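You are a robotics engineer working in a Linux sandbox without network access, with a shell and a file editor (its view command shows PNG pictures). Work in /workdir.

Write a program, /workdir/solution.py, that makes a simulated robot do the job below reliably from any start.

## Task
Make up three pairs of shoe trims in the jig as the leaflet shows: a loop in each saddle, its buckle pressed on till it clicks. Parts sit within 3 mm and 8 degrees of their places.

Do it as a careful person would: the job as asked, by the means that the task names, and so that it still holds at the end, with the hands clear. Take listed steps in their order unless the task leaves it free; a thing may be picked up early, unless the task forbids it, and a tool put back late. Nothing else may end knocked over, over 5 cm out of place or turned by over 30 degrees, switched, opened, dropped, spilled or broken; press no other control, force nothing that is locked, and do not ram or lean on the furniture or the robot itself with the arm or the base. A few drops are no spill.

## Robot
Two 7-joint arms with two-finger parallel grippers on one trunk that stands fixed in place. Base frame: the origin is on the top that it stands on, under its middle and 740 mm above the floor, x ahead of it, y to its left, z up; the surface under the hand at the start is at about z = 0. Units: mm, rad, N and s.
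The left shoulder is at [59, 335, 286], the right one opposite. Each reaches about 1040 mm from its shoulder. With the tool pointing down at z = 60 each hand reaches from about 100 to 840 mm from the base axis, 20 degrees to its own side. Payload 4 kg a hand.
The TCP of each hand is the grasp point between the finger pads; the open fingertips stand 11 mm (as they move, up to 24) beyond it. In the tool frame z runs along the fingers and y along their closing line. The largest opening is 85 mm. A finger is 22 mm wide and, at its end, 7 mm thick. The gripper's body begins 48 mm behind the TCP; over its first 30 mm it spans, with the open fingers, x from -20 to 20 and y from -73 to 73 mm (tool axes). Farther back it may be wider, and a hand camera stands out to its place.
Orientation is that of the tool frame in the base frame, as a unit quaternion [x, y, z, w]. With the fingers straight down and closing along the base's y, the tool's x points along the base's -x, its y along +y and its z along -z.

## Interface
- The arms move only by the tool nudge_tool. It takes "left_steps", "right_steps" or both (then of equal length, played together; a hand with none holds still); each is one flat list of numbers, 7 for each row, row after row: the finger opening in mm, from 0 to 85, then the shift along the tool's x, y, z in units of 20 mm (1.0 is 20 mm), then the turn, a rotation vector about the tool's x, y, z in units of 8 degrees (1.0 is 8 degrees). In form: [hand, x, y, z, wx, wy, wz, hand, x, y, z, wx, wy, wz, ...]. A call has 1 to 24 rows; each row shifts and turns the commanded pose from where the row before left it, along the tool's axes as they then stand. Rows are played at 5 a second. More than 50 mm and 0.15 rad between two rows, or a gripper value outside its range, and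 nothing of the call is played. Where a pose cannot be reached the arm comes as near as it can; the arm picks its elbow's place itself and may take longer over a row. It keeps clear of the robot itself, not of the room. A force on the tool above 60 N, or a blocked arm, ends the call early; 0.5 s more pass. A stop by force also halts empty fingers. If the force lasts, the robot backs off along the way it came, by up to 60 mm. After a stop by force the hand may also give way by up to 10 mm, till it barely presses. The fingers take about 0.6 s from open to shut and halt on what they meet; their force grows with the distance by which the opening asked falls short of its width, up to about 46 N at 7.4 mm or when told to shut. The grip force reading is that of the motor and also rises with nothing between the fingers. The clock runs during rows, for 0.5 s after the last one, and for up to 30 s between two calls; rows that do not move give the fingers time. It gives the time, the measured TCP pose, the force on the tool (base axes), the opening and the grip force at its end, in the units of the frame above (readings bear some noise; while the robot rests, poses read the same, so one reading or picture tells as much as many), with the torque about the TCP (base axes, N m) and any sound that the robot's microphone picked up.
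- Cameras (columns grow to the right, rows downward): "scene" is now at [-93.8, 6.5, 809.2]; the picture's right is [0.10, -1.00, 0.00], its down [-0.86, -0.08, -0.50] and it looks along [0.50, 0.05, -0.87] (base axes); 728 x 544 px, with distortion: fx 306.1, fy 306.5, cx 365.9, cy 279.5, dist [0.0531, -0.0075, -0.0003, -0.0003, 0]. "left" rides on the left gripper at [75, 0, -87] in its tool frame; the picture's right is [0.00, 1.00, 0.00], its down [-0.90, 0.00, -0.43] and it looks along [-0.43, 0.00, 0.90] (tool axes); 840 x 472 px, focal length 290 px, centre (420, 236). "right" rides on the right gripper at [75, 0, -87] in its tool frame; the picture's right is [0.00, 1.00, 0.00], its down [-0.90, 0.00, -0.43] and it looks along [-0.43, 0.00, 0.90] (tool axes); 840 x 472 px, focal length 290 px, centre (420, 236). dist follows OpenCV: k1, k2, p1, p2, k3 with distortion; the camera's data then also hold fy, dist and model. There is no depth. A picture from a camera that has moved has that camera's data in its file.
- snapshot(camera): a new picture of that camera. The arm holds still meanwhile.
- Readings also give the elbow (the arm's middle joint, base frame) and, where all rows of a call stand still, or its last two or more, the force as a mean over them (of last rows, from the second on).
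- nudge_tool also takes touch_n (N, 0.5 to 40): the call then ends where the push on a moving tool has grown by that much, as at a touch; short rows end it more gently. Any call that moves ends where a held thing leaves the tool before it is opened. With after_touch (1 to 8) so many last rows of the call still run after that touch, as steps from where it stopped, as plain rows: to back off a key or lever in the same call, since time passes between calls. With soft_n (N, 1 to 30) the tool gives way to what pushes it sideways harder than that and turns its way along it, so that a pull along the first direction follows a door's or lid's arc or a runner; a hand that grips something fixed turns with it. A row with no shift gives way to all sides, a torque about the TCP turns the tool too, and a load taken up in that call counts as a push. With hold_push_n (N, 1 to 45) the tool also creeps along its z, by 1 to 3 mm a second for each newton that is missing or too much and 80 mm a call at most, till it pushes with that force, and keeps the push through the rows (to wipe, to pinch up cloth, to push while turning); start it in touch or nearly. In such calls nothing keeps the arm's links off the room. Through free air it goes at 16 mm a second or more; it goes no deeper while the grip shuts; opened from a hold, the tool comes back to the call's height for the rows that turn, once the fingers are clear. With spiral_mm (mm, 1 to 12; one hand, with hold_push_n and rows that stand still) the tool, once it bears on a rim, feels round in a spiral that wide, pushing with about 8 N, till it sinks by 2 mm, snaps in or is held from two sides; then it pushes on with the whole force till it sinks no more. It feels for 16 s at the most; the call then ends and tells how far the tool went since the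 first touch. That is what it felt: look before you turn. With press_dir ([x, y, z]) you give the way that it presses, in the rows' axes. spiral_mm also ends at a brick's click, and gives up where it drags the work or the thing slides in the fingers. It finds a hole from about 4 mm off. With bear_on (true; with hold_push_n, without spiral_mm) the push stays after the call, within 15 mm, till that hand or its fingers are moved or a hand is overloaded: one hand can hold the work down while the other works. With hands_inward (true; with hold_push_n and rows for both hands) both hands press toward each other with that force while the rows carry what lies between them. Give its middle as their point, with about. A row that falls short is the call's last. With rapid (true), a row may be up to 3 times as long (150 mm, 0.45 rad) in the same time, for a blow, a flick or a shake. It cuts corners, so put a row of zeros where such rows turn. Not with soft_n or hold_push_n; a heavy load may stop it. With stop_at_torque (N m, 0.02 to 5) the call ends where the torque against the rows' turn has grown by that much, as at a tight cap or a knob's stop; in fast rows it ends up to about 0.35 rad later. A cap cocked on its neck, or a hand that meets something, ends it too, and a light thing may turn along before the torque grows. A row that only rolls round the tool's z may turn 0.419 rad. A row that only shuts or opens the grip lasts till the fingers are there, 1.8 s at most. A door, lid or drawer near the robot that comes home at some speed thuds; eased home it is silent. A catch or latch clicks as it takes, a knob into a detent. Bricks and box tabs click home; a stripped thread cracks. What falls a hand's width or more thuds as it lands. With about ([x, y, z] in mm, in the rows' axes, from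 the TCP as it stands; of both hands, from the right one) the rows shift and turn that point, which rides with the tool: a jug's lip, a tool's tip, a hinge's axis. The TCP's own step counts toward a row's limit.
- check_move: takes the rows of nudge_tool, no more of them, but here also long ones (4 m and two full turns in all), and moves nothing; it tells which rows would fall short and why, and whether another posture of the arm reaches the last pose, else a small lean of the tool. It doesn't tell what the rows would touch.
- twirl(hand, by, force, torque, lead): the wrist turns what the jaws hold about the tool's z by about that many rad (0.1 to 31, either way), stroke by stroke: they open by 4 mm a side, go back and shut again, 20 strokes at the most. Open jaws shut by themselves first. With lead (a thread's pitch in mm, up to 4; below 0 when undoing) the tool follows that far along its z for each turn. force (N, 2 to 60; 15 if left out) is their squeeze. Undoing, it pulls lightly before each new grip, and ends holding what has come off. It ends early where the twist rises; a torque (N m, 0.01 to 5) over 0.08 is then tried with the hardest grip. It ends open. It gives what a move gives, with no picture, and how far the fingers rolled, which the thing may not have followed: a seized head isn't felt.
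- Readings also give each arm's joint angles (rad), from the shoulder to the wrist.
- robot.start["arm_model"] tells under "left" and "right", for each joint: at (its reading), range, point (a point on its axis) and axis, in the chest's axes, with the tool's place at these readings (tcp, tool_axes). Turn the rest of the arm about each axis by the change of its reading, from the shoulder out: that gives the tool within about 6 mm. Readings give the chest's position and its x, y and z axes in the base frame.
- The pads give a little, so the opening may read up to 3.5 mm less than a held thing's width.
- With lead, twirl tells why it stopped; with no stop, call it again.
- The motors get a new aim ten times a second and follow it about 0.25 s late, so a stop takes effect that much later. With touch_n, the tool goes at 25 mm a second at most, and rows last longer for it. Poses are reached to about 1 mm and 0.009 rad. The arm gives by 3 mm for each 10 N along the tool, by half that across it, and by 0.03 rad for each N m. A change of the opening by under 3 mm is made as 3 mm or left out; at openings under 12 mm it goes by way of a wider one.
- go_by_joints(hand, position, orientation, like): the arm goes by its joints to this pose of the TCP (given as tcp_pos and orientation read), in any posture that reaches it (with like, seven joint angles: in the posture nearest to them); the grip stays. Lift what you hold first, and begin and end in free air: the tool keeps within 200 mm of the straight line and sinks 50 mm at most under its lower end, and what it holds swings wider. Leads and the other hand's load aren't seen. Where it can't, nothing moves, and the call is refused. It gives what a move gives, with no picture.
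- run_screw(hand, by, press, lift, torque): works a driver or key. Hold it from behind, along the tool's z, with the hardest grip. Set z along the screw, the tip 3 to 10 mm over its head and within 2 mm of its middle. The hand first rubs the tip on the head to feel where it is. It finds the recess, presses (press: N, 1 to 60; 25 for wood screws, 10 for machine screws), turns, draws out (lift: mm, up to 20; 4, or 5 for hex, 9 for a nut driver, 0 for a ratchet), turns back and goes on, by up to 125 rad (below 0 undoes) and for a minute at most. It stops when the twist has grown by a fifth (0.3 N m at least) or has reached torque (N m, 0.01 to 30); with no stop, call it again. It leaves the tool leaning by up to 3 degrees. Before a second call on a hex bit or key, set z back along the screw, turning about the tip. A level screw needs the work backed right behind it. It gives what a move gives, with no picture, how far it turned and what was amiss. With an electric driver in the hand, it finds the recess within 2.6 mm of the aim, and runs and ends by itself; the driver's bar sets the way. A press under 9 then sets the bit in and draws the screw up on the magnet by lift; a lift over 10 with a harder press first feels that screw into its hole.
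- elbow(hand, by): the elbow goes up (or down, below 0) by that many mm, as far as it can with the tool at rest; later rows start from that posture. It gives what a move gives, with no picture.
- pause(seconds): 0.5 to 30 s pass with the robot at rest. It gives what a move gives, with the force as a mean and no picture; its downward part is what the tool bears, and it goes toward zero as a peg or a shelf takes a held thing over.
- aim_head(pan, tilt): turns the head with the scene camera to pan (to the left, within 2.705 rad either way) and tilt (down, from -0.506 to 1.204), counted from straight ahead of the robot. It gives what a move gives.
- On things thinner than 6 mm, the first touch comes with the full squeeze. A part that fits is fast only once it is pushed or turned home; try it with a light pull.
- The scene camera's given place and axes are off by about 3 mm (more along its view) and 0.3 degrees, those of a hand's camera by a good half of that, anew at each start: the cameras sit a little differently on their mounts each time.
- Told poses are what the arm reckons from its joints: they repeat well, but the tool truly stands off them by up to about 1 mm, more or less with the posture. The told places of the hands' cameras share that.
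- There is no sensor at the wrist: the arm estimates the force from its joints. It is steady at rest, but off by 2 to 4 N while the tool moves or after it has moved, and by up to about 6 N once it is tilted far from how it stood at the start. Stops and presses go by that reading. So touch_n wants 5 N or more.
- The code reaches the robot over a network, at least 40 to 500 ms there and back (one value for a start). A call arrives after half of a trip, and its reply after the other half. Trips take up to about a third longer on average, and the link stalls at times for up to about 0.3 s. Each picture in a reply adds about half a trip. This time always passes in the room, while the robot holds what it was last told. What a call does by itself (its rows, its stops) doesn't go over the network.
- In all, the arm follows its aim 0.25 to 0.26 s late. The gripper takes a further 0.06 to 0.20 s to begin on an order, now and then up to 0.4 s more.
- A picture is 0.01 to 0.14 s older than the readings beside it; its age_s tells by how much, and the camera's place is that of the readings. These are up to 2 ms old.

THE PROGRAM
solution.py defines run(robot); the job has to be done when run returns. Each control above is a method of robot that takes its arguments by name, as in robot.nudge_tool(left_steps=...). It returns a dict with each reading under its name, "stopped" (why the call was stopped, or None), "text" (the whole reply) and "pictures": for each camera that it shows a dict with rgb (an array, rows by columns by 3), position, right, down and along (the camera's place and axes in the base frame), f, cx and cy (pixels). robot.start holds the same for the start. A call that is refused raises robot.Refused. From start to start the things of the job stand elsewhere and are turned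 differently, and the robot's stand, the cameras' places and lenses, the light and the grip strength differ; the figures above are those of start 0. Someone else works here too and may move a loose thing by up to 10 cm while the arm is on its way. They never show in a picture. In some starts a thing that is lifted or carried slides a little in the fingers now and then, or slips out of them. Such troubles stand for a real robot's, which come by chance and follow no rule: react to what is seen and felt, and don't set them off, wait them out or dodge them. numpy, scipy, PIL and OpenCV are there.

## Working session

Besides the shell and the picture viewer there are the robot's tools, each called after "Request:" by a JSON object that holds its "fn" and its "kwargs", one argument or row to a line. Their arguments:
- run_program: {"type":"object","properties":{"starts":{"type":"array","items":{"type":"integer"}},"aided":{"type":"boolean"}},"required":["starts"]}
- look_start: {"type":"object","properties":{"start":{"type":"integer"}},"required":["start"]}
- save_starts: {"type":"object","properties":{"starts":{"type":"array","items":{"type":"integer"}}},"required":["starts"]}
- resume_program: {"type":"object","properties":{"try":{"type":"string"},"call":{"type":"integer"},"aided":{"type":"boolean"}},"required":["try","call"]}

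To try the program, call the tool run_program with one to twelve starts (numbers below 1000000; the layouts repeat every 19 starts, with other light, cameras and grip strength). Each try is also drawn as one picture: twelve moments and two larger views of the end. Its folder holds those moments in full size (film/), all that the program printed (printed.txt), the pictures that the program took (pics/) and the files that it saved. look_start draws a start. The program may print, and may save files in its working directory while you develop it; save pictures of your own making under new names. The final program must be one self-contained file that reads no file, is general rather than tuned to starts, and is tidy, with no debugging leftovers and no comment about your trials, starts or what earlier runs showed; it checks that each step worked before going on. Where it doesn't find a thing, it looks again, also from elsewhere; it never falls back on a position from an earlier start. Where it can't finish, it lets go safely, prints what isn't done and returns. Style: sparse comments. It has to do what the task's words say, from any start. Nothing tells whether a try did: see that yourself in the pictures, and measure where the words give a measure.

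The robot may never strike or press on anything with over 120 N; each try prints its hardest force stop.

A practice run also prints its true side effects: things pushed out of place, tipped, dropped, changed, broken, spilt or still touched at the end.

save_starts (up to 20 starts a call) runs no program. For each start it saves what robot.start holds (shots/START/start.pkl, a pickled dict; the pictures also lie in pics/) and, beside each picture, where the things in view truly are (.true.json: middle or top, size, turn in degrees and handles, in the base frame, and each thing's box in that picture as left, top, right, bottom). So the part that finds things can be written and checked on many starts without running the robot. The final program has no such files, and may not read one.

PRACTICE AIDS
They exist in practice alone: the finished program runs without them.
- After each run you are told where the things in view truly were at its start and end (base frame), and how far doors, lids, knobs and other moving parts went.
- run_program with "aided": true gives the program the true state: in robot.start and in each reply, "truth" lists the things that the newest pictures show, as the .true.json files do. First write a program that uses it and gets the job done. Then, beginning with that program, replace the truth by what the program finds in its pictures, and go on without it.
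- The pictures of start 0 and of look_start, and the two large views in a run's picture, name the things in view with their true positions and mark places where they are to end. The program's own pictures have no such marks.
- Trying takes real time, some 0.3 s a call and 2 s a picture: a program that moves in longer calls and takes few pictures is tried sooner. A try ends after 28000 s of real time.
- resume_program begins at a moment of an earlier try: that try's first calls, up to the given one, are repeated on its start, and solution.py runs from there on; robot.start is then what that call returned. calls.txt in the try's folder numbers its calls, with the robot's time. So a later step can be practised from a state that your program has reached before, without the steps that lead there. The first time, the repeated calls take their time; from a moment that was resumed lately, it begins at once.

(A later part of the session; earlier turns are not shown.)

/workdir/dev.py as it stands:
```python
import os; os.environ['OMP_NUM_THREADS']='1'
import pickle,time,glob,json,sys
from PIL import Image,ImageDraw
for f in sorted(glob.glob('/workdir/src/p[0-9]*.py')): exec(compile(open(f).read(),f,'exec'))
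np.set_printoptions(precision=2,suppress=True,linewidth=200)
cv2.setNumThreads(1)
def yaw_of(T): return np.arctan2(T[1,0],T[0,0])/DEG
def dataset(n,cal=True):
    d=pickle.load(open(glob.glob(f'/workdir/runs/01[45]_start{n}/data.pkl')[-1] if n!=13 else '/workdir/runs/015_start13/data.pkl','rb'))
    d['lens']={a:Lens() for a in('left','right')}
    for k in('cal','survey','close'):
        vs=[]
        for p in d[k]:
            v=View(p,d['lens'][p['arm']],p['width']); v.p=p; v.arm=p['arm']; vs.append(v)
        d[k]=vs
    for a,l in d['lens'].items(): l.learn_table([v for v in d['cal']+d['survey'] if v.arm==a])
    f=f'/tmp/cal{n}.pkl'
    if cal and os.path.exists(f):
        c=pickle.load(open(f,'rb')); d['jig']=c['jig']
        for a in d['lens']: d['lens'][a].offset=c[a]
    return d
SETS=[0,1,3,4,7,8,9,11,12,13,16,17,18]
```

```bash
cd /workdir; ls; ls src; wc -l src/* collect.py dev.py; cat src/p1_geom.py src/p2_view.py src/p3_shapes.py
```

```text
base.py
collect.py
dev.py
ex1.py
ex2.py
ex3.py
ex4.py
ex5.py
ex6.py
ex7.py
ex8.py
g1.py
g1b.py
g2.py
g2b.py
g2m.py
geo.py
jig0.pkl
pics
runs
shots
solution.py
src
start0
v
vt.py
p1_geom.py
p2_view.py
p3_shapes.py
p4_match.py
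p5_room.py
p6_arm.py
   71 src/p1_geom.py
   71 src/p2_view.py
   53 src/p3_shapes.py
  108 src/p4_match.py
   63 src/p5_room.py
  133 src/p6_arm.py
   87 collect.py
   22 dev.py
  608 total
"""Make up three pairs of shoe trims: a loop into each saddle of the jig, then a buckle onto each loop.

Lengths are in mm, poses are 4 x 4 matrices in the base frame, and most helpers work on stacks of them.
"""
import itertools

import cv2
import numpy as np
from scipy.interpolate import CubicSpline
from scipy.optimize import least_squares
from scipy.spatial.transform import Rotation

X, Y, Z = np.eye(3)
DEG = np.pi / 180


# ---------------------------------------------------------------- poses

def pose(shift=(0, 0, 0), turn=(0, 0, 0)):
    """The pose with this translation and rotation vector."""
    shift, turn = np.broadcast_arrays(np.asarray(shift, float), np.asarray(turn, float))
    T = np.zeros(shift.shape[:-1] + (4, 4))
    T[..., :3, :3] = Rotation.from_rotvec(turn.reshape(-1, 3).copy()).as_matrix().reshape(T[..., :3, :3].shape)
    T[..., :3, 3], T[..., 3, 3] = shift, 1
    return T


def spin(axis, angle):
    return pose(turn=np.asarray(angle)[..., None] * axis)


def frame(x, y, z, origin):
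    T = np.zeros(np.shape(x)[:-1] + (4, 4))
    T[..., :3, :], T[..., 3, 3] = np.stack(np.broadcast_arrays(x, y, z, origin), -1), 1
    return T


def inv(T):
    return np.linalg.inv(T)


def moved(T, points):
    return points @ np.swapaxes(T[..., :3, :3], -1, -2) + T[..., None, :3, 3]


def turned(T, vectors):
    return vectors @ np.swapaxes(T[..., :3, :3], -1, -2)


def rotvec(T):
    return Rotation.from_matrix(T[:3, :3]).as_rotvec()


def norm(v):
    return np.linalg.norm(v, axis=-1)


def unit(v):
    return v / np.maximum(norm(v), 1e-9)[..., None]


def dot(a, b):
    return (a * b).sum(-1)


def grid(*axes):
    return np.array(list(itertools.product(*axes)), float)


def wrap(angle):
    return (angle + np.pi) % (2 * np.pi) - np.pi


# ---------------------------------------------------------------- pictures

AREA = (-120, 680, -820, 820)
CAMERA = frame(Y, unit(np.array([-.9027, 0, -.4303])), unit(np.array([-.4303, 0, .9027])), np.array([75, 0, -87.4]))


def fingertip(opening):
    """How far the fingertips stand beyond the TCP."""
    return np.interp(opening, [0, 15, 29, 40, 55, 70, 85], [23.8, 24.1, 23.5, 22.3, 19.9, 16.2, 10.8])


def cells(area, step):
    return np.stack(np.meshgrid(np.arange(area[0], area[1], step), np.arange(area[2], area[3], step), indexing='ij'), -1)


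class Lens:
    """What is learnt about one camera: how it sits on its mount, and the colour it gives the table."""

    def __init__(self):
        self.offset, self.table = np.eye(4), None

    def learn_table(self, views):
        tops = [view.from_above(view.rgb, (80, 460, -550, 550), 5, 0) for view in views]
        colours = np.concatenate([top[known] for top, known in tops]).astype(float)
        colours = colours[colours.max(1) < 1.55 * colours.min(1)]
        self.table = np.median(colours, 0)
        for _ in range(4):
            self.table = colours[(abs(np.log((colours + 1) / self.table)) < .2).all(1)].mean(0)


class View:
    def __init__(self, picture, lens, opening=None):
        self.rgb, self.lens, self.opening = picture['rgb'], lens, opening
        self.told = frame(*(np.array(picture[k], float) for k in ('right', 'down', 'along', 'position')))
        self.focal = np.array([picture['f'], picture.get('fy', picture['f'])])
        self.centre = np.array([picture['cx'], picture['cy']]) - .5
        self.radial = picture.get('dist', (0, 0))[:2]
        self.image = cv2.GaussianBlur(self.rgb.astype('f4'), (0, 0), .6)

    @property
    def camera(self):
        return self.told @ self.lens.offset

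    def pixels(self, points):
        p = moved(inv(self.camera), points)
        a = p[..., :2] / np.maximum(p[..., 2:], 1)
        r2 = np.minimum(dot(a, a), 4)[..., None]
        return self.centre + self.focal * a * (1 + self.radial[0] * r2 + self.radial[1] * r2 ** 2)

    def shows(self, uv):
        """Which pixels lie in the picture and clear of the fingers."""
        ok = ((uv > 4) & (uv < np.array(self.rgb.shape[1::-1]) - 5)).all(-1)
        if self.opening is None:
            return ok
        tip = moved(inv(CAMERA), np.array([[11, 0, fingertip(self.opening)]]))[0]
        a = (uv - self.centre) / self.focal
        between = (abs(a[..., 0]) < (self.opening / 2 + 1) / 135) & (a[..., 1] < .5)
        return ok & ((a[..., 1] < tip[1] / tip[2] - .015) | between)

    def sample(self, image, uv):
        flat = uv.reshape(-1, uv.shape[-2], 2).astype('f4')
        out = cv2.remap(image, flat, None, cv2.INTER_LINEAR, borderMode=cv2.BORDER_REPLICATE)
        return out.reshape(uv.shape[:-1] + image.shape[2:])

    def from_above(self, image, area, step, z):
        """The image as it would look from straight above if all lay at height z, and where that is known."""
        xy = cells(area, step)
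        uv = self.pixels(np.dstack([xy, np.full(xy.shape[:2], z)]))
        return self.sample(image, uv), self.shows(uv)


# ---------------------------------------------------------------- shapes

def mirrored(items):
    """Pairs of points together with their mirror images in x and in y."""
    return np.concatenate([np.array(items, float) * [sx, sy, 1] for sx in (1, -1) for sy in (1, -1)])


def rectangle(x0, x1, y0, y1, z):
    corners = np.array([[x0, y0, z], [x1, y0, z], [x1, y1, z], [x0, y1, z]], float)
    return np.stack([corners, np.roll(corners, -1, 0)], 1)


def dotted(lines, spacing):
    """Points along straight lines, and the direction at each."""
    points, tangents = [], []
    for a, b in lines:
        n = max(1, round(norm(b - a) / spacing))
        points.append(a + (b - a) * (np.arange(n)[:, None] + .5) / n)
        tangents.append(np.tile(unit(b - a), (n, 1)))
    return np.concatenate(points), np.concatenate(tangents)


class Fixture:
    """A thing made of boxes that stands on the table and is recognised by its upper edges."""

    def __init__(self, boxes, lines, levels):
        self.boxes, self.levels = np.sort(boxes, 1), levels
        self.points, self.tangents = dotted(lines, 6)

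    def hides(self, eye, points):
        ray = (points - eye)[..., None, :] + 1e-9
        a, b = (self.boxes[:, 0] + .3 - eye) / ray, (self.boxes[:, 1] - .3 - eye) / ray
        enter, leave = np.minimum(a, b).max(-1), np.maximum(a, b).min(-1)
        return ((enter < leave) & (enter < .995)).any(-1)

    def outline(self, eye):
        return self.points, self.tangents, ~self.hides(eye, self.points)


SADDLES = grid((44, -44), (64, 0, -64), (0,))
SADDLE_BOXES = mirrored([[(35.2, -1, 0), (37.4, 19.1, 33)], [(25.4, 17, 0), (37.4, 19.1, 33)], [(25.4, -1, 0), (37.4, 19.1, 26)],
                         [(-1, -1, 0), (26, 9.9, 26)], [(11, -1, 0), (22, 8.8, 30.2)]])
SADDLE_LINES = mirrored([[(37.4, 0, 33), (37.4, 19.1, 33)], [(35.2, 0, 33), (35.2, 17, 33)], [(25.4, 19.1, 33), (37.4, 19.1, 33)],
                         [(25.4, 17, 33), (33.2, 17, 33)], [(11, 0, 34), (11, 8.8, 34)], [(22, 0, 30.2), (22, 8.8, 30.2)],
                         [(0, 9.85, 25.7), (11, 9.85, 25.7)], [(25.4, 9.85, 25.7), (25.4, 15.1, 25.7)]])
JIG = Fixture(np.concatenate([[[(-106, -100, 0), (82.5, 100, 12)]]] + [SADDLE_BOXES + s for s in SADDLES]),
              np.concatenate([rectangle(-105.9, 82.5, -99.7, 99.7, 11.2), rectangle(-102.6, -86.5, -60, 60, 12.5)]
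                             + [SADDLE_LINES + s for s in SADDLES]), levels=(12, 32))
REST = Fixture(np.array([[(-95, -80, 0), (95, 80, 6)]] + [[(-88, y - 9, 0), (88, y + 9, 18)] for y in (-60, 0, 60)], float),
               np.concatenate([rectangle(-95, 95, -79.7, 79.7, 5.5)] + [rectangle(-88, 88, y - 8.8, y + 8.8, 17.8) for y in (-60, 0, 60)]),
               levels=(6, 18))
```

```bash
cd /workdir; cat src/p4_match.py src/p5_room.py
```

```text
# ---------------------------------------------------------------- finding things

def edge_field(views, area, step, z):
    """The direction of the edges that lie at height z, as a doubled angle, averaged over the views."""
    total, count = 0, 0
    for view in views:
        top, known = view.from_above(view.image, area, step, z)
        top = np.log(top + 20)
        gx, gy = cv2.Sobel(top, -1, 0, 1) / 8, cv2.Sobel(top, -1, 1, 0) / 8
        xx, yy, xy = dot(gx, gx), dot(gy, gy), dot(gx, gy)
        total = total + np.dstack([xx - yy, 2 * xy]) * (known / (xx + yy + .04 ** 2))[..., None]
        count = count + known
    return (total / np.maximum(count, 1)[..., None]).astype('f4')


def edge_match(field, points, tangents, step, blur):
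    """For every cell, how well these edges fit when placed there."""
    half = int(norm(points[:, :2]).max() / step) + 2
    kernel = np.zeros((2 * half + 1, 2 * half + 1, 2), 'f4')
    i, j = np.round(points[:, :2] / step + half).astype(int).T
    angle = 2 * np.arctan2(tangents[:, 1], tangents[:, 0])
    np.add.at(kernel, (i, j), -np.stack([np.cos(angle), np.sin(angle)], 1))
    score = sum(cv2.filter2D(field[..., c], -1, kernel[..., c], borderType=cv2.BORDER_CONSTANT) for c in (0, 1))
    return cv2.GaussianBlur(score, (0, 0), blur / step)


def peaks(scores, area, step, yaws, count, apart):
    """The best places in a stack of score maps, one map for each yaw: a list of (score, pose)."""
    best, xy, found = scores.max(0), cells(area, step), []
    for _ in range(count):
        i = np.unravel_index(best.argmax(), best.shape)
        found.append((best[i], pose([*xy[i], 0], Z * yaws[scores[:, i[0], i[1]].argmax()])))
        best = np.where(norm(xy - xy[i]) < apart, -np.inf, best)
    return found


def spot_fixture(shape, views, area, step, yaws, count=1):
    level = abs(shape.points[:, 2:] - shape.levels).argmin(1)
    fields = [edge_field(views, area, step, z) for z in shape.levels]
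    scores = np.array([sum(edge_match(field, moved(T, shape.points[level == k]), turned(T, shape.tangents[level == k]), step, .5 * step)
                           for k, field in enumerate(fields)) for T in spin(Z, yaws)])
    return peaks(scores / len(shape.points), area, step, yaws, count, 120)


def edge_hints(view, points, tangents, reach, prefer=None):
    """Search across each model edge for the edge in the picture.

    Gives how many pixels away it is, how that changes as the point moves, and how strong the edge is.
    """
    camera = view.camera
    uv = view.pixels(points)
    along = unit(view.pixels(points + .2 * tangents) - uv)
    across = along[..., ::-1] * [1, -1]
    p = moved(inv(camera), points)
    depth = np.maximum(p[..., 2:], 1)
    rate = turned(camera, np.concatenate([across, -dot(across, p[..., :2])[..., None] / depth], -1)) * view.focal[0] / depth
    step = .5 if reach < 4 else 1
    steps = np.arange(-reach - 3, reach + 3.01, step)
    line = uv[..., None, :] + steps[:, None] * across[..., None, :]
    profile = sum(view.sample(view.image, line + k * along[..., None, :]) for k in (-1, 0, 1)) / 3
    slope = norm(np.gradient(profile, step, axis=-2))
    contrast = slope / (profile.mean(-1) + 25)
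    crest = (slope >= np.roll(slope, 1, -1)) & (slope >= np.roll(slope, -1, -1)) & (abs(steps) <= reach)
    merit = crest * np.minimum(contrast, .15) * np.exp(-(steps / reach) ** 2)
    if prefer is not None:
        merit = merit * prefer(profile, round(2 / step), rate)
    k = np.clip(merit.argmax(-1), 1, len(steps) - 2)[..., None]
    before, at, after = (np.take_along_axis(slope, k + d, -1)[..., 0] for d in (-1, 0, 1))
    offset = steps[k[..., 0]] + step * np.clip(.5 * (before - after) / np.minimum(before - 2 * at + after, -1e-6), -1, 1)
    return offset, rate, np.clip(merit.max(-1) / .06, 0, 1), view.shows(uv) & (p[..., 2] > 30)


def solve(jacobian, offsets, weights, scale, stiffness):
    """A robust least-squares step."""
    step = np.zeros(jacobian.shape[:-2] + jacobian.shape[-1:])
    for width in (3 * scale, scale, scale, scale):
        w = weights / (1 + ((offsets - dot(jacobian, step[..., None, :])) / width) ** 2) ** 2
        weighted = np.swapaxes(jacobian * w[..., None], -1, -2)
        step = np.linalg.solve(weighted @ jacobian + np.diag(stiffness), weighted @ offsets[..., None])[..., 0]
    return step


def twist_rates(T, points, rate):
    """How the offsets change as the frame T shifts along and turns about its own axes."""
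    rate = turned(inv(T), rate)
    return np.concatenate([rate, np.cross(moved(inv(T), points), rate)], -1)


FLAT = np.array([.1, .1, 1e9, 1e12, 1e12, 100])
FREE = np.array([.3, .3, .3, 100, 100, 100])


def calibrate(lens, views, jig):
    """Fit the camera's seat on the hand and the jig's pose together. Gives that pose and the share of edges that agree."""
    for reach in (6, 6, 4, 3, 3, 2, 1.5, 1.5):
        found = []
        for view in views:
            points, tangents, visible = JIG.outline(moved(inv(jig), view.camera[None, :3, 3]))
            points = moved(jig, points)
            offset, rate, strength, shown = edge_hints(view, points, turned(jig, tangents), reach)
            rates = np.hstack([twist_rates(jig, points, rate), -twist_rates(view.camera, points, rate)])
            found.append((rates, offset, strength * visible * shown, visible * shown))
        rates, offsets, weights, counted = map(np.concatenate, zip(*found))
        step = solve(rates, offsets, weights, reach / 3, np.r_[FLAT, 1, 1, 1, 3e4, 3e4, 3e4])
        jig, lens.offset = jig @ pose(step[:3], step[3:6]), lens.offset @ pose(step[6:9], step[9:])
    return jig, (weights * (abs(offsets) < .6)).sum() / max(counted.sum(), 1)


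# ---------------------------------------------------------------- keeping clear

def ring(radius, z):
    angle = np.arange(8) * np.pi / 4
    return np.stack([radius * np.cos(angle), radius * np.sin(angle), np.full(8, z)], 1)


def fingers(opening):
    """Points on the two fingers, in the tool frame."""
    one = np.concatenate([grid((-11, -5.5, 0, 5.5, 11), (0, 3.5, 7), (0,)), grid((-11, 11), (0, 7), (-5, -12, -20, -29)),
                          grid((-8, 0, 8), (13,), (-5, -12, -20, -29)), grid((-18, 0, 18), (2, 20), (-38,)),
                          grid((-13, 13), (33,), (-42,))]) + [0, opening / 2, fingertip(opening)]
    return np.concatenate([one, one * [1, -1, 1]])


HAND_BODY = np.concatenate([grid((-20, 20), (-35, 0, 35), (-48,)), grid((-14, 14), (-73, 73), (-55, -90)),
                            grid((63, 92), (-16, 16), (-83,)), grid((102,), (-16, 16), (-105,)),
                            grid((-57,), (-20, 20), (-80, -120)), grid((50, 85), (-52, 0, 52), (-140,)),
                            ring(40, -100), ring(40, -150), ring(44, -200), ring(46, -255), ring(48, -310)])


def disc(radius):
    return cv2.getStructuringElement(cv2.MORPH_ELLIPSE, (2 * radius + 1,) * 2)


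def index(points):
    i = np.clip(np.round(points[..., 0] - AREA[0]), 0, AREA[1] - AREA[0] - 1)
    j = np.clip(np.round(points[..., 1] - AREA[2]), 0, AREA[3] - AREA[2] - 1)
    return i.astype(int), j.astype(int)


def gap(heights, points):
    """How far the lowest of these points is above what lies under it."""
    return (points[..., 2] - heights[index(points)]).min(-1)


def robot_heights():
    xy = cells(AREA, 1)
    heights = np.zeros(xy.shape[:2], 'f4')
    heights[norm(xy) < 48] = 100
    heights[(xy[..., 0] < -15) & (abs(xy[..., 1]) < 30)] = 900
    heights[norm(abs(xy - [60, 0]) - [0, 330]) < 48] = 340
    return heights


def leaflet_heights(view, beyond):
    """The leaflets are the white things behind the jig; they lean back from their lower edges."""
    area, step = (beyond, AREA[1], AREA[2], AREA[3]), 4
    top, known = view.from_above(view.rgb / view.lens.table, area, step, 0)
    white = ((top.min(2) > 1.22) & (top.max(2) < 1.3 * top.min(2)) & known).astype('u1')
    white = cv2.morphologyEx(white, cv2.MORPH_CLOSE, np.ones((5, 5), 'u1'))
    white = cv2.morphologyEx(white, cv2.MORPH_OPEN, np.ones((3, 5), 'u1'))
    front = np.where(white.any(0), beyond + step * white.argmax(0), AREA[1] - 30).repeat(step)
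    return np.clip(2.2 * (np.arange(AREA[0], AREA[1])[:, None] - front + 8), 0, 275).astype('f4')


def stamp_fixture(heights, shape, T):
    for low, high in shape.boxes[np.argsort(shape.boxes[:, 1, 2])]:
        corners = moved(T, rectangle(low[0], high[0], low[1], high[1], 0)[:, 0])
        corners = np.round((corners[:, 1::-1] - [AREA[2], AREA[0]]) * 16).astype('i4')
        cv2.fillConvexPoly(heights, corners, float(high[2]), shift=4)
```

```bash
cd /workdir; cat src/p6_arm.py collect.py dev.py
```

```text
# ---------------------------------------------------------------- arms

UPPER_ARM, FOREARM, HAND_LENGTH = 420.8, 314.4, 309.5
SWIVELS = np.array([0, 15, -15, 32, -32]) * DEG


def zyz(R, sign):
    """Angles about z, y and z that make up these rotations, with the middle one of the given sign."""
    return (np.arctan2(sign * R[..., 1, 2], sign * R[..., 0, 2]), sign * np.arccos(np.clip(R[..., 2, 2], -1, 1)),
            np.arctan2(sign * R[..., 2, 1], -sign * R[..., 2, 0]))


class Arm:
    def __init__(self, robot, name):
        self.robot, self.name, self.lens = robot, name, Lens()
        self.side = 1 if name == 'left' else -1
        self.shoulder = np.array([60, 330 * self.side, 286])
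        self.signs = np.array([-self.side, 1, self.side, 1, self.side, 1, self.side])
        self.limits = np.array(robot.start['arm_model'][name]['range'])
        self.reading, self.sounds = robot.start, []
        self.aim, self.opening = self.tool, min(85, self.width)

    @property
    def tool(self):
        return pose(self.reading[f'{self.name}_tcp_pos'], Rotation.from_quat(self.reading[f'{self.name}_orientation']).as_rotvec())

    @property
    def joints(self):
        return np.array(self.reading[f'{self.name}_joint angles'])

    @property
    def width(self):
        return self.reading[f'{self.name}_grip_width']

    def tool_at(self, joints):
        a = np.moveaxis(joints * self.signs, -1, 0)
        return (pose(self.shoulder) @ spin(Z, a[0]) @ spin(Y, a[1]) @ pose(Z * UPPER_ARM, a[2][..., None] * Z) @ spin(Y, a[3])
                @ pose(Z * FOREARM, a[4][..., None] * Z) @ spin(Y, a[5]) @ pose(Z * HAND_LENGTH, (a[6] + np.pi)[..., None] * Z))

    def postures(self, tools):
        """Ten postures for each tool pose, with a cost for each that is infinite where it is out of reach."""
        tools = tools[..., None, :, :]
        wrist = tools[..., :3, 3] - HAND_LENGTH * tools[..., :3, 2] - self.shoulder
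        bend = np.arccos(np.clip((dot(wrist, wrist) - UPPER_ARM ** 2 - FOREARM ** 2) / (2 * UPPER_ARM * FOREARM), -1, 1))
        lean = np.arccos(unit(wrist)[..., 2]) - np.arctan2(FOREARM * np.sin(bend), UPPER_ARM + FOREARM * np.cos(bend))
        swivel = np.tile(SWIVELS, 2)
        upper = spin(unit(wrist), swivel) @ spin(Z, np.arctan2(wrist[..., 1], wrist[..., 0])) @ spin(Y, lean)
        hand = inv(upper @ spin(Y, bend)) @ tools @ spin(Z, np.pi)
        q = np.stack(np.broadcast_arrays(*zyz(upper, np.where(upper[..., 2, 0] > 0, -1, 1)), bend,
                                         *zyz(hand, np.repeat([1, -1], len(SWIVELS)))), -1) * self.signs
        room = np.minimum(q - self.limits[:, 0], self.limits[:, 1] - q)
        awkward = np.hypot(np.sin(np.minimum(abs(q[..., 5]), 1)), .5 * np.cos(q[..., 4]))
        cost = (abs(swivel) + abs(q[..., 2]) + 4 * np.maximum(0, .3 - room[..., [4, 5, 6]]).sum(-1)
                + 4 * np.maximum(0, .1 - room[..., 3]) + 5 * np.maximum(0, .4 - awkward))
        return q, np.where((room > [.1, .1, .1, .025, .1, .1, .1]).all(-1) & (bend > .4) & (abs(q[..., 0]) < 2.2), cost, np.inf)

    def travel(self, joints):
        return abs(joints - self.joints).max(-1)

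    def note(self, reading):
        self.reading = reading
        if reading.get('heard'):
            self.sounds.append(str(reading['heard']))
        if reading['stopped']:
            self.aim = self.tool
        return not reading['stopped']

    def route(self, goal, clear):
        """Postures by which the joints can get to the goal while the hand stays clear, or None."""
        def free(a, b, leaving=False):
            n = int(abs(b - a).max() / .025) + 2
            tools = self.tool_at(a + (b - a) * np.linspace(0, 1, n)[:, None])
            ok = clear(tools)
            if leaving:
                ok |= (norm(tools[:, :3, 3] - tools[0, :3, 3]) < 50) & (np.cumsum(ok) == 0) & (tools[:, 2, 3] > tools[0, 2, 3] - 2)
            return ok.all()

        start = self.joints
        if free(start, goal, True):
            return [goal]
        tools = self.tool_at(start + (goal - start) * np.array([[.5], [.2], [.8], [0], [1]]))
        shifts = grid((0, -70, -140, 70), (0,), (30, 90, 180, 280))
        vias = (pose(shifts[np.argsort(norm(shifts))])[:, None] @ tools).reshape(-1, 4, 4)
        q, cost = self.postures(vias[clear(vias)])
        cost = cost + abs(q - start).max(-1) + abs(q - goal).max(-1)
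        for via, costs in zip(q, cost):
            if costs.min() < np.inf and free(start, via[costs.argmin()], True) and free(via[costs.argmin()], goal):
                return [via[costs.argmin()], goal]
        return None

    def swing(self, goal, clear):
        """Go to this posture through free air. False if there is no way or the move was cut short."""
        for q in self.route(goal, clear) or ():
            T = self.tool_at(q)
            try:
                reading = self.robot.go_by_joints(hand=self.name, position=T[:3, 3].tolist(), like=q.tolist(),
                                                  orientation=Rotation.from_matrix(T[:3, :3]).as_quat().tolist())
            except self.robot.Refused:
                return False
            self.aim = T
            if not self.note(reading) or norm(self.tool[:3, 3] - T[:3, 3]) > 5:
                return False
            if q is goal:
                return True
        return False

    def rows(self, target, step):
        change = inv(self.aim) @ target
        shift, turn = change[:3, 3], rotvec(change)
        n = int(np.clip(np.ceil(max(norm(shift) / step, norm(turn) / .1)), 1, 24))
        shifts = turned(spin(-turn, np.arange(n) / n), shift[None] / n)[:, 0]
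        return np.column_stack([np.full(n, self.opening), shifts / 20, np.tile(turn / n / (8 * DEG), (n, 1))]).ravel().tolist()

    def slide(self, target, step=20, **options):
        """Go to this pose in a straight line. False if the move was cut short."""
        reading = self.robot.nudge_tool(**{f'{self.name}_steps': self.rows(target, step)}, **options)
        self.aim = target
        return self.note(reading)

    def can_slide(self, target):
        return 'fall short' not in self.robot.check_move(**{f'{self.name}_steps': self.rows(target, 10)})['text']

    def stay(self, rows, **options):
        return self.note(self.robot.nudge_tool(**{f'{self.name}_steps': [float(self.opening), 0, 0, 0, 0, 0, 0] * rows}, **options))

    def grip(self, opening):
        self.opening = opening
        return self.stay(3)

    def view(self):
        return View(self.robot.snapshot(camera=self.name)['pictures'][self.name], self.lens, self.width)


import pickle,builtins
def print(*a): builtins.print(*a,file=open('log.txt','a'))
def table_colour(view, area):
    top, known = view.from_above(view.rgb, area, 4, 0)
    return np.median(top[known], 0)

class Job:
    def __init__(self, robot):
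        self.robot = robot
        self.arms = [Arm(robot, 'left'), Arm(robot, 'right')]
        self.active = None
        scene = View(robot.start['pictures']['scene'], Lens())
        scene.lens.table = table_colour(scene, (100, 450, -500, 500))
        self.jig = spot_fixture(JIG, [scene], (60, 600, -650, 650), 2, np.arange(-45, 46, 3) * DEG)[0][1]
        self.heights = np.maximum(robot_heights(), leaflet_heights(scene, self.jig[0, 3] + 90))
        self.wide = cv2.dilate(self.heights, disc(12))

    def clear(self, arm):
        points = np.concatenate([fingers(arm.opening)[::3], HAND_BODY])
        floor = np.maximum(self.wide + 12, 70)
        return lambda tools: gap(floor, moved(tools, points)) > 0

    def reach(self, arm, tools, cost):
        q, c = arm.postures(tools)
        c = c + .5 * arm.travel(q) + np.where(self.clear(arm)(tools), cost, np.inf)[:, None]
        for i in np.argsort(c.min(1))[:8]:
            if c[i].min() < np.inf and arm.swing(q[i, c[i].argmin()], self.clear(arm)):
                return True
            print('no', arm.name, tools[i][:3, 3], c[i].min(), q[i, c[i].argmin()])
        return False

    def park(self, arm):
        self.reach(arm, pose([210, 590 * arm.side, 300]) @ spin(Z, np.arange(0, 360, 30) * DEG) @ spin(Y, np.pi), 0)

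    def use(self, arm):
        if arm is not self.active:
            self.park(next(a for a in self.arms if a is not arm))
        self.active = arm
        return arm

    def look(self, arm, target, distance, seen=(), twist=0):
        g = grid(np.array([0, 14, 28, 40]) * DEG, np.arange(0, 360, 30) * DEG, np.arange(0, 360, 30) * DEG, (1, 1.3))
        g = g[(g[:, 0] > 0) | (g[:, 1] == 0)]
        rays = pose(target) @ spin(Z, g[:, 1]) @ spin(Y, np.pi - g[:, 0]) @ spin(Z, g[:, 2]) @ pose(-Z * distance * g[:, 3:])
        tools = rays @ spin(X, -14 * DEG) @ inv(CAMERA)
        cost = .7 * np.arccos(-tools[:, 2, 2]) + g[:, 0] + 5 * (g[:, 3] - 1)
        for view in seen:
            apart = np.arccos(np.clip(rays[:, :3, 2] @ unit(target - view.camera[:3, 3]), -1, 1))
            cost += 4 * np.exp(-apart / (20 * DEG)) + twist * np.maximum(0, rays[:, :3, 0] @ view.camera[:3, 0]) ** 2
        sight = target + (rays[:, None, :3, 3] - target) * np.linspace(.3, 1, 15)[:, None]
        cost[gap(self.wide, sight) < 0] = np.inf
        if not self.reach(self.use(arm), tools, cost):
            print('cannot look', target); return None
        pic = self.robot.snapshot(camera=arm.name)
        self.pic = dict(pic['pictures'][arm.name], arm=arm.name, width=arm.width, tool=arm.tool, q=arm.joints, target=target, truth=pic.get('truth'))
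        print(arm.name, np.round(target), arm.joints, round(float(norm(arm.tool[:3,3]-arm.aim[:3,3])),1), arm.reading['time'])
        return View(self.pic, arm.lens, arm.width)

def run(robot):
    job = Job(robot); out = dict(jig=job.jig, scene=robot.start['pictures']['scene'], cal=[], survey=[], close=[])
    jx, jy = job.jig[:2, 3]
    things = {}
    def keep(k, v):
        if v is not None:
            out[k].append(job.pic)
            for t in job.pic['truth'] or (): things[(t['name'], tuple(t['centre']))] = t
        return v
    for arm in job.arms[::-1]:
        seen = []
        for k in range(4):
            seen.append(keep('cal', job.look(arm, job.jig[:3, 3] + [0, 0, 25], 210, seen, 2)))
        split = 0 if abs(jy) < 200 else -200
        for k, dy in enumerate((0, 200, 400, -200, -400)):
            if (jy + dy > split) == (arm.side > 0):
                for x in (170, 380)[::1 if k % 2 else -1]:
                    keep('survey', job.look(arm, np.array([x, jy + dy, 10]), 320))
        todo = [t for t in things.values() if t['name'] == 'slotted loop' and (t['centre'][1] > -150) == (arm.side > 0)]
        if arm.side < 0: todo += [t for t in things.values() if t['name'] == 'pronged buckle'][:2]
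        for t in sorted(todo, key=lambda t: -arm.side * t['centre'][1]):
            seen = []
            for k in range(2):
                v = keep('close', job.look(arm, np.array(t['centre']), 185, seen))
                seen += [v] if v else []
    out['things'] = list(things.values())
    pickle.dump(out, open('data.pkl', 'wb'))
import os; os.environ['OMP_NUM_THREADS']='1'
import pickle,time,glob,json,sys
from PIL import Image,ImageDraw
for f in sorted(glob.glob('/workdir/src/p[0-9]*.py')): exec(compile(open(f).read(),f,'exec'))
np.set_printoptions(precision=2,suppress=True,linewidth=200)
cv2.setNumThreads(1)
def yaw_of(T): return np.arctan2(T[1,0],T[0,0])/DEG
def dataset(n,cal=True):
    d=pickle.load(open(glob.glob(f'/workdir/runs/01[45]_start{n}/data.pkl')[-1] if n!=13 else '/workdir/runs/015_start13/data.pkl','rb'))
    d['lens']={a:Lens() for a in('left','right')}
    for k in('cal','survey','close'):
        vs=[]
        for p in d[k]:
            v=View(p,d['lens'][p['arm']],p['width']); v.p=p; v.arm=p['arm']; vs.append(v)
        d[k]=vs
    for a,l in d['lens'].items(): l.learn_table([v for v in d['cal']+d['survey'] if v.arm==a])
    f=f'/tmp/cal{n}.pkl'
    if cal and os.path.exists(f):
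        c=pickle.load(open(f,'rb')); d['jig']=c['jig']
        for a in d['lens']: d['lens'][a].offset=c[a]
    return d
SETS=[0,1,3,4,7,8,9,11,12,13,16,17,18]
```

```bash
cd /workdir; cat g2m.py vt.py; cat /tmp/t5.py; cat /tmp/m.py; head -60 /tmp/all.txt; cat runs/015*/log.txt | grep -n -E "^(no|cannot)"; ls runs
```

```text
from geo import *
p0,e=pickle.load(open('jig0.pkl','rb'))
class P:
    def __init__(s,p): s.__dict__.update(p)
def pose(q): return Rot.from_euler('ZYX',[q.yaw,q.pitch,q.roll],degrees=True).as_matrix(),np.array([q.x,q.y,q.z])
def loop(p,c,full):
    q=P(p); R,t=pose(q); c=(c-t)@R
    zt=lambda x:6-q.a*(x/30)**2-q.b*(x/30)**4; dz=lambda x:-2*q.a*x/900-4*q.b*x**3/30**4
    X=[];T=[]
    xs=np.linspace(-30,30,21)
    for sy in(-1,1):
        X+=[[x,sy*q.w,zt(x)] for x in xs]; T+=[[1,0,dz(x)] for x in xs]
    for sx in(-1,1):
        o=np.array([sx*q.xe,q.ze]); d=o-c[[0,2]]; d/=np.linalg.norm(d); n=np.array([-d[1],d[0]]); n*=np.sign(n[0]*sx); k=o+n*q.re
        X+=[[k[0],y,k[1]] for y in np.linspace(-12,12,9)]; T+=[[0,1,0]]*9
        for s in(-1,1):
            x=sx*q.xh+s*q.hx; X+=[[x,0,zt(x)]]*3; T+=[[0,1,0]]*3; X+=[[sx*q.xh,s*q.hy,zt(q.xh)]]*3; T+=[[1,0,0]]*3
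    X=np.array(X);T=np.array(T,float)
    return X@R.T+t,T@R.T,np.ones(len(X),bool),None
def buckle(p,c,full):
    q=P(p); R,t=pose(q); c=(c-t)@R
    from scipy.interpolate import CubicSpline
    K=np.array([[q.x0,0],[q.x1,q.y1],[q.x2,q.y2],[15,q.y3],[9,q.y4],[4,q.y5],[0,q.y6]])
    K=np.r_[K,K[-2::-1]*[-1,1]]; K=np.r_[K,K[-2::-1]*[1,-1]]
    sp=CubicSpline(np.arange(25),K,bc_type='periodic'); u=np.arange(0,24,1/3); C=sp(u); D=sp(u,1)
    C=np.c_[C,q.z0-q.k*(C[:,0]/25)**2]; D=np.c_[D,-2*q.k*C[:,0]*D[:,0]/625]; D/=np.linalg.norm(D,axis=1)[:,None]
    U=np.c_[2*q.k*C[:,0]/625,0*u,1+0*u]; U/=np.linalg.norm(U,axis=1)[:,None]; O=np.cross(D,U)
    N=np.cross(D,c-C); a=(N*O).sum(1); b=(N*U).sum(1); X=[]
    for s in(1,-1):
        A=s*a;B=s*b; h=np.where(B>0,q.rb,q.rc); m=np.hypot(A*q.ra,B*h)
        X.append(C+O*(A*q.ra**2/m)[:,None]+U*(B*h*h/m)[:,None])
    vis=np.r_[np.ones(len(u),bool),abs(C[:,0])>5]
    Y=[];T=[]
    for s in(-1,1):
        for x in(-9,-7,-5.5,5.5,7,9): Y.append([x,s*q.py,q.pz-q.k*(x/25)**2]);T.append([1,0,0])
        for y in(-4,-2,0,2,4): Y.append([s*q.px,y,q.pz-q.k*(q.px/25)**2]);T.append([0,1,0])
        for y in(-8,-7,7,8): Y.append([s*q.bx,y,q.bz]);T.append([0,1,0])
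    X=np.r_[X[0],X[1],Y]; T=np.r_[D,D,T]
    return X@R.T+t,T@R.T,np.r_[vis,np.ones(len(Y),bool)],None
import pickle,cv2,numpy as np
from PIL import Image,ImageDraw
def LD(n,run='005_start0'): return pickle.load(open(f'/workdir/runs/{run}/{n}.pkl','rb'))
def zoom(rgb,box,s,grid=20,g=0.8):
    a=(255*(rgb/255.)**g).astype('u1')
    im=Image.fromarray(a).crop(box).resize(((box[2]-box[0])*s,(box[3]-box[1])*s),Image.BICUBIC)
    if grid:
        d=ImageDraw.Draw(im)
        for x in range(-(-box[0]//grid)*grid,box[2],grid):
            X=(x-box[0])*s; d.line([X,0,X,8],fill=(255,255,0)); d.text((X+2,8),str(x),fill=(255,255,0))
        for y in range(-(-box[1]//grid)*grid,box[3],grid):
            Y=(y-box[1])*s; d.line([0,Y,8,Y],fill=(255,255,0)); d.text((10,Y),str(y),fill=(255,255,0))
    return im
def sheet(ims,cols,path='/workdir/v/a.png'):
    w=max(i.width for i in ims); h=max(i.height for i in ims); W=Image.new('RGB',(w*cols,h*(-(-len(ims)//cols))))
    for k,i in enumerate(ims): W.paste(i,(k%cols*w,k//cols*h))
    W.save(path)
exec(open('/workdir/dev.py').read())
for n in SETS:
    d=dataset(n,False); c={}
    for a in('right','left'):
        V=[v for v in d['cal'] if v.arm==a]; l=d['lens'][a]; t=time.time()
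        x,y=d['jig'][:2,3]; s,J0=spot_fixture(JIG,V,(x-150,x+150,y-150,y+150),1.5,np.radians(yaw_of(d['jig'])+np.arange(-4,4.1,1)))[0]
        J,q=calibrate(l,V,J0); c[a]=l.offset; c['jig']=J
        print(n,a,round(s,2),J0[:2,3],J[:3,3],round(yaw_of(J),2),'q %.2f'%q,l.offset[:3,3],rotvec(l.offset)/DEG,l.table.round(),round(time.time()-t,1))
    pickle.dump(c,open(f'/tmp/cal{n}.pkl','wb'))
import pickle,json,numpy as np
from PIL import Image
for i in range(19):
    s=pickle.load(open(f'shots/{i}/start.pkl','rb'))
    print('---',i,s['left_tcp_pos'],s['right_tcp_pos'],s['head pan, tilt'],s['chest position'],s['pictures']['scene']['position'],s['pictures']['scene']['f'],s['pictures']['left']['f'],s['pictures']['left']['rgb'].shape)
    seen=set()
    for c in ['scene','left','right']:
        t=json.load(open(f'shots/{i}/pics/000_{c}.true.json'))
        for th in t['things']:
            k=(th['name'],tuple(th['centre']))
            if k in seen: continue
            seen.add(k)
            print('  ',th['name'],th['centre'],th['size'],th['yaw'],th['tilt'],th['foot_top_z'],{a:b for a,b in th.items() if a not in('name','centre','size','yaw','tilt','foot_top_z','box')} or '')
--- 0 [428.4, 166.4, 317.9] [455.4, -296.3, 255.3] [0.098, 1.049] [-0.1, 0.2, 285.9] [-93.8   6.5 809.2] 306.1 289.6 (472, 840, 3)
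   slotted loop [364.0, 112.0, 21.0] [66.0, 29.0, 12.0] -100.0 6 [12.0, 30.0] 
   slotted loop [374.0, 234.0, 15.0] [66.0, 29.0, 12.0] -141.0 17 [-1.0, 31.0] 
   slotted loop [222.0, -106.0, 12.0] [66.0, 29.0, 12.0] 19.0 11 [-1.0, 25.0] 
   slotted loop [368.0, 330.0, 6.0] [66.0, 29.0, 12.0] 0.0 0 [0.0, 12.0] 
   slotted loop [274.0, 214.0, 24.0] [66.0, 29.0, 12.0] 145.0 0 [18.0, 30.0] 
   slotted loop [265.0, 328.0, 6.0] [66.0, 29.0, 12.0] -172.0 0 [0.0, 12.0] 
   pronged buckle [203.0, -307.0, 23.0] [56.0, 29.0, 9.0] -12.0 0 [18.0, 27.0] 
   pronged buckle [313.0, -204.0, 23.0] [56.0, 29.0, 9.0] -11.0 0 [18.0, 27.0] 
   pronged buckle [224.0, -189.0, 23.0] [56.0, 29.0, 9.0] -10.0 0 [18.0, 27.0] 
   pronged buckle [302.0, -263.0, 23.0] [56.0, 29.0, 9.0] -9.0 0 [18.0, 27.0] 
   pronged buckle [214.0, -248.0, 23.0] [56.0, 29.0, 9.0] -8.0 0 [18.0, 27.0] 
   pronged buckle [292.0, -322.0, 23.0] [56.0, 29.0, 9.0] -7.0 0 [18.0, 27.0] 
   leaflet [562.0, -81.0, 133.0] [420.0, 193.0, 265.0] -100.0 0 [0.0, 265.0] 
   buckle rest [258.0, -255.0, 9.0] [160.0, 190.0, 18.0] -100.0 0 [0.0, 18.0] 
   loop rest [285.0, 194.0, 9.0] [160.0, 190.0, 18.0] -81.0 0 [0.0, 18.0] 
   gauge peg [355.0, 416.0, 45.0] [16.0, 16.0, 30.0] -90.0 0 [30.0, 60.0] 
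--- 1 [521.9, 417.1, 315.4] [375.9, -19.4, 324.4] [0.48, 0.974] [-0.0, 0.0, 285.9] [-96.9  32.9 814.4] 275.3 289.6 (472, 840, 3)
   slotted loop [167.0, 132.0, 6.0] [66.0, 29.0, 12.0] 88.0 178 [-1.0, 13.0] 
   slotted loop [208.0, 238.0, 9.0] [66.0, 29.0, 12.0] 158.0 13 [0.0, 18.0] 
   slotted loop [353.0, 213.0, 12.0] [66.0, 29.0, 12.0] 179.0 153 [0.0, 25.0] 
   slotted loop [168.0, 397.0, 6.0] [66.0, 29.0, 12.0] -167.0 0 [0.0, 12.0] 
   slotted loop [443.0, 381.0, 6.0] [66.0, 29.0, 12.0] -35.0 0 [0.0, 12.0] 
   slotted loop [206.0, 37.0, 18.0] [66.0, 29.0, 12.0] -92.0 0 [12.0, 24.0] 
   pronged buckle [157.0, -175.0, 23.0] [56.0, 29.0, 9.0] -3.0 0 [18.0, 27.0] 
   pronged buckle [249.0, -57.0, 23.0] [56.0, 29.0, 9.0] -2.0 0 [18.0, 27.0] 
   pronged buckle [160.0, -55.0, 23.0] [56.0, 29.0, 9.0] -1.0 0 [18.0, 27.0] 
   pronged buckle [248.0, -116.0, 23.0] [56.0, 29.0, 9.0] 0.0 0 [18.0, 27.0] 
   pronged buckle [158.0, -115.0, 23.0] [56.0, 29.0, 9.0] 1.0 0 [18.0, 27.0] 
   pronged buckle [247.0, -176.0, 23.0] [56.0, 29.0, 9.0] 2.0 0 [18.0, 27.0] 
   leaflet [529.0, 34.0, 133.0] [420.0, 193.0, 265.0] -91.0 0 [0.0, 265.0] 
   buckle rest [203.0, -116.0, 9.0] [160.0, 190.0, 18.0] -91.0 0 [0.0, 18.0] 
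   punch stand [330.0, 560.0, 22.0] [132.0, 84.0, 44.0] -90.0 0 [0.0, 44.0] 
   loop rest [305.0, 320.0, 9.0] [160.0, 190.0, 18.0] -90.0 0 [0.0, 18.0] 
--- 2 [538.7, 71.1, 343.7] [540.1, -389.8, 268.1] [-0.12, 1.131] [-0.1, 0.0, 286.0] [-99.5  -7.2 804. ] 351.2 289.6 (472, 840, 3)
   slotted loop [236.0, 313.0, 6.0] [66.0, 29.0, 12.0] 64.0 0 [0.0, 12.0] 
   slotted loop [171.0, 153.0, 6.0] [66.0, 29.0, 12.0] -87.0 0 [0.0, 12.0] 
   slotted loop [238.0, 128.0, 24.0] [66.0, 29.0, 12.0] -92.0 0 [18.0, 30.0] 
   slotted loop [436.0, 47.0, 6.0] [66.0, 29.0, 12.0] -63.0 0 [0.0, 12.0] 
   slotted loop [308.0, 288.0, 6.0] [66.0, 29.0, 12.0] 94.0 0 [0.0, 12.0] 
   slotted loop [368.0, 151.0, 24.0] [66.0, 29.0, 12.0] -18.0 0 [18.0, 30.0] 
   pronged buckle [253.0, -378.0, 23.0] [56.0, 29.0, 9.0] 29.0 0 [18.0, 27.0] 
   pronged buckle [268.0, -229.0, 23.0] [56.0, 29.0, 9.0] 30.0 0 [18.0, 27.0] 
   pronged buckle [191.0, -275.0, 23.0] [56.0, 29.0, 9.0] 31.0 0 [18.0, 27.0] 
   pronged buckle [299.0, -280.0, 23.0] [56.0, 29.0, 9.0] 32.0 0 [18.0, 27.0] 
   pronged buckle [222.0, -326.0, 23.0] [56.0, 29.0, 9.0] 33.0 0 [18.0, 27.0] 
   pronged buckle [330.0, -332.0, 23.0] [56.0, 29.0, 9.0] 34.0 0 [18.0, 27.0] 
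   leaflet [603.0, -59.0, 133.0] [420.0, 193.0, 265.0] -85.0 0 [0.0, 265.0] 
   buckle rest [260.0, -303.0, 9.0] [160.0, 190.0, 18.0] -59.0 0 [0.0, 18.0] 
   loop rest [319.0, 159.0, 9.0] [160.0, 190.0, 18.0] -90.0 0 [0.0, 18.0] 
   leather swatch [357.0, -700.0, 19.0] [115.0, 50.0, 3.0] -90.0 0 [17.0, 20.0] 
--- 3 [411.5, 203.5, 303.8] [499.9, -213.2, 247.5] [0.269, 1.063] [-0.1, -0.1, 285.7] [-96.7  17.5 808.3] 339.5 289.6 (472, 840, 3)
   slotted loop [140.0, 267.0, 15.0] [66.0, 29.0, 12.0] -176.0 17 [-1.0, 31.0] 
   slotted loop [369.0, 338.0, 9.0] [66.0, 29.0, 12.0] 137.0 6 [0.0, 18.0] 
   slotted loop [159.0, 153.0, 12.0] [66.0, 29.0, 12.0] -173.0 12 [-1.0, 25.0] 
   slotted loop [224.0, 185.0, 15.0] [66.0, 29.0, 12.0] -85.0 17 [-1.0, 31.0] 
   slotted loop [219.0, 387.0, 6.0] [66.0, 29.0, 12.0] 159.0 0 [0.0, 12.0] 
   slotted loop [312.0, 165.0, 15.0] [66.0, 29.0, 12.0] 79.0 6 [6.0, 24.0] 
   pronged buckle [222.0, -277.0, 23.0] [56.0, 29.0, 9.0] 10.0 0 [18.0, 27.0] 
   pronged buckle [286.0, -141.0, 23.0] [56.0, 29.0, 9.0] 11.0 0 [18.0, 27.0] 
102:no left [ 84.49633466 159.41432483 107.70161538] 1.896803954680653 [ 1.88552044  0.3416373   0.          2.42461846  0.36690947  0.7551562
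406:no right [ 155.35387345 -118.11127503  116.66016687] 0.6884734837607708 [ 1.25835726  0.23805126 -0.          2.372296    0.14178041  0.62551502
408:no right [ 144.42140582 -115.79180927  111.69309189] 0.7052477467023911 [ 1.45088959  0.27109669 -0.          2.38446952  0.32366078  0.6325212
410:no right [155.84186054 -98.06753236 116.66016687] 0.7085379573774302 [ 1.21822831  0.28684699 -0.          2.29095263  0.05054816  0.68206642
002_start0
003_start0
005_start0
006_start0
007_start0
008_start0
009_start0
010_start0
011_start0
012_start0
013_start0
014_start0
014_start13
015_start1
015_start11
015_start12
015_start13
015_start16
015_start17
015_start18
015_start3
015_start4
015_start7
015_start8
015_start9
```

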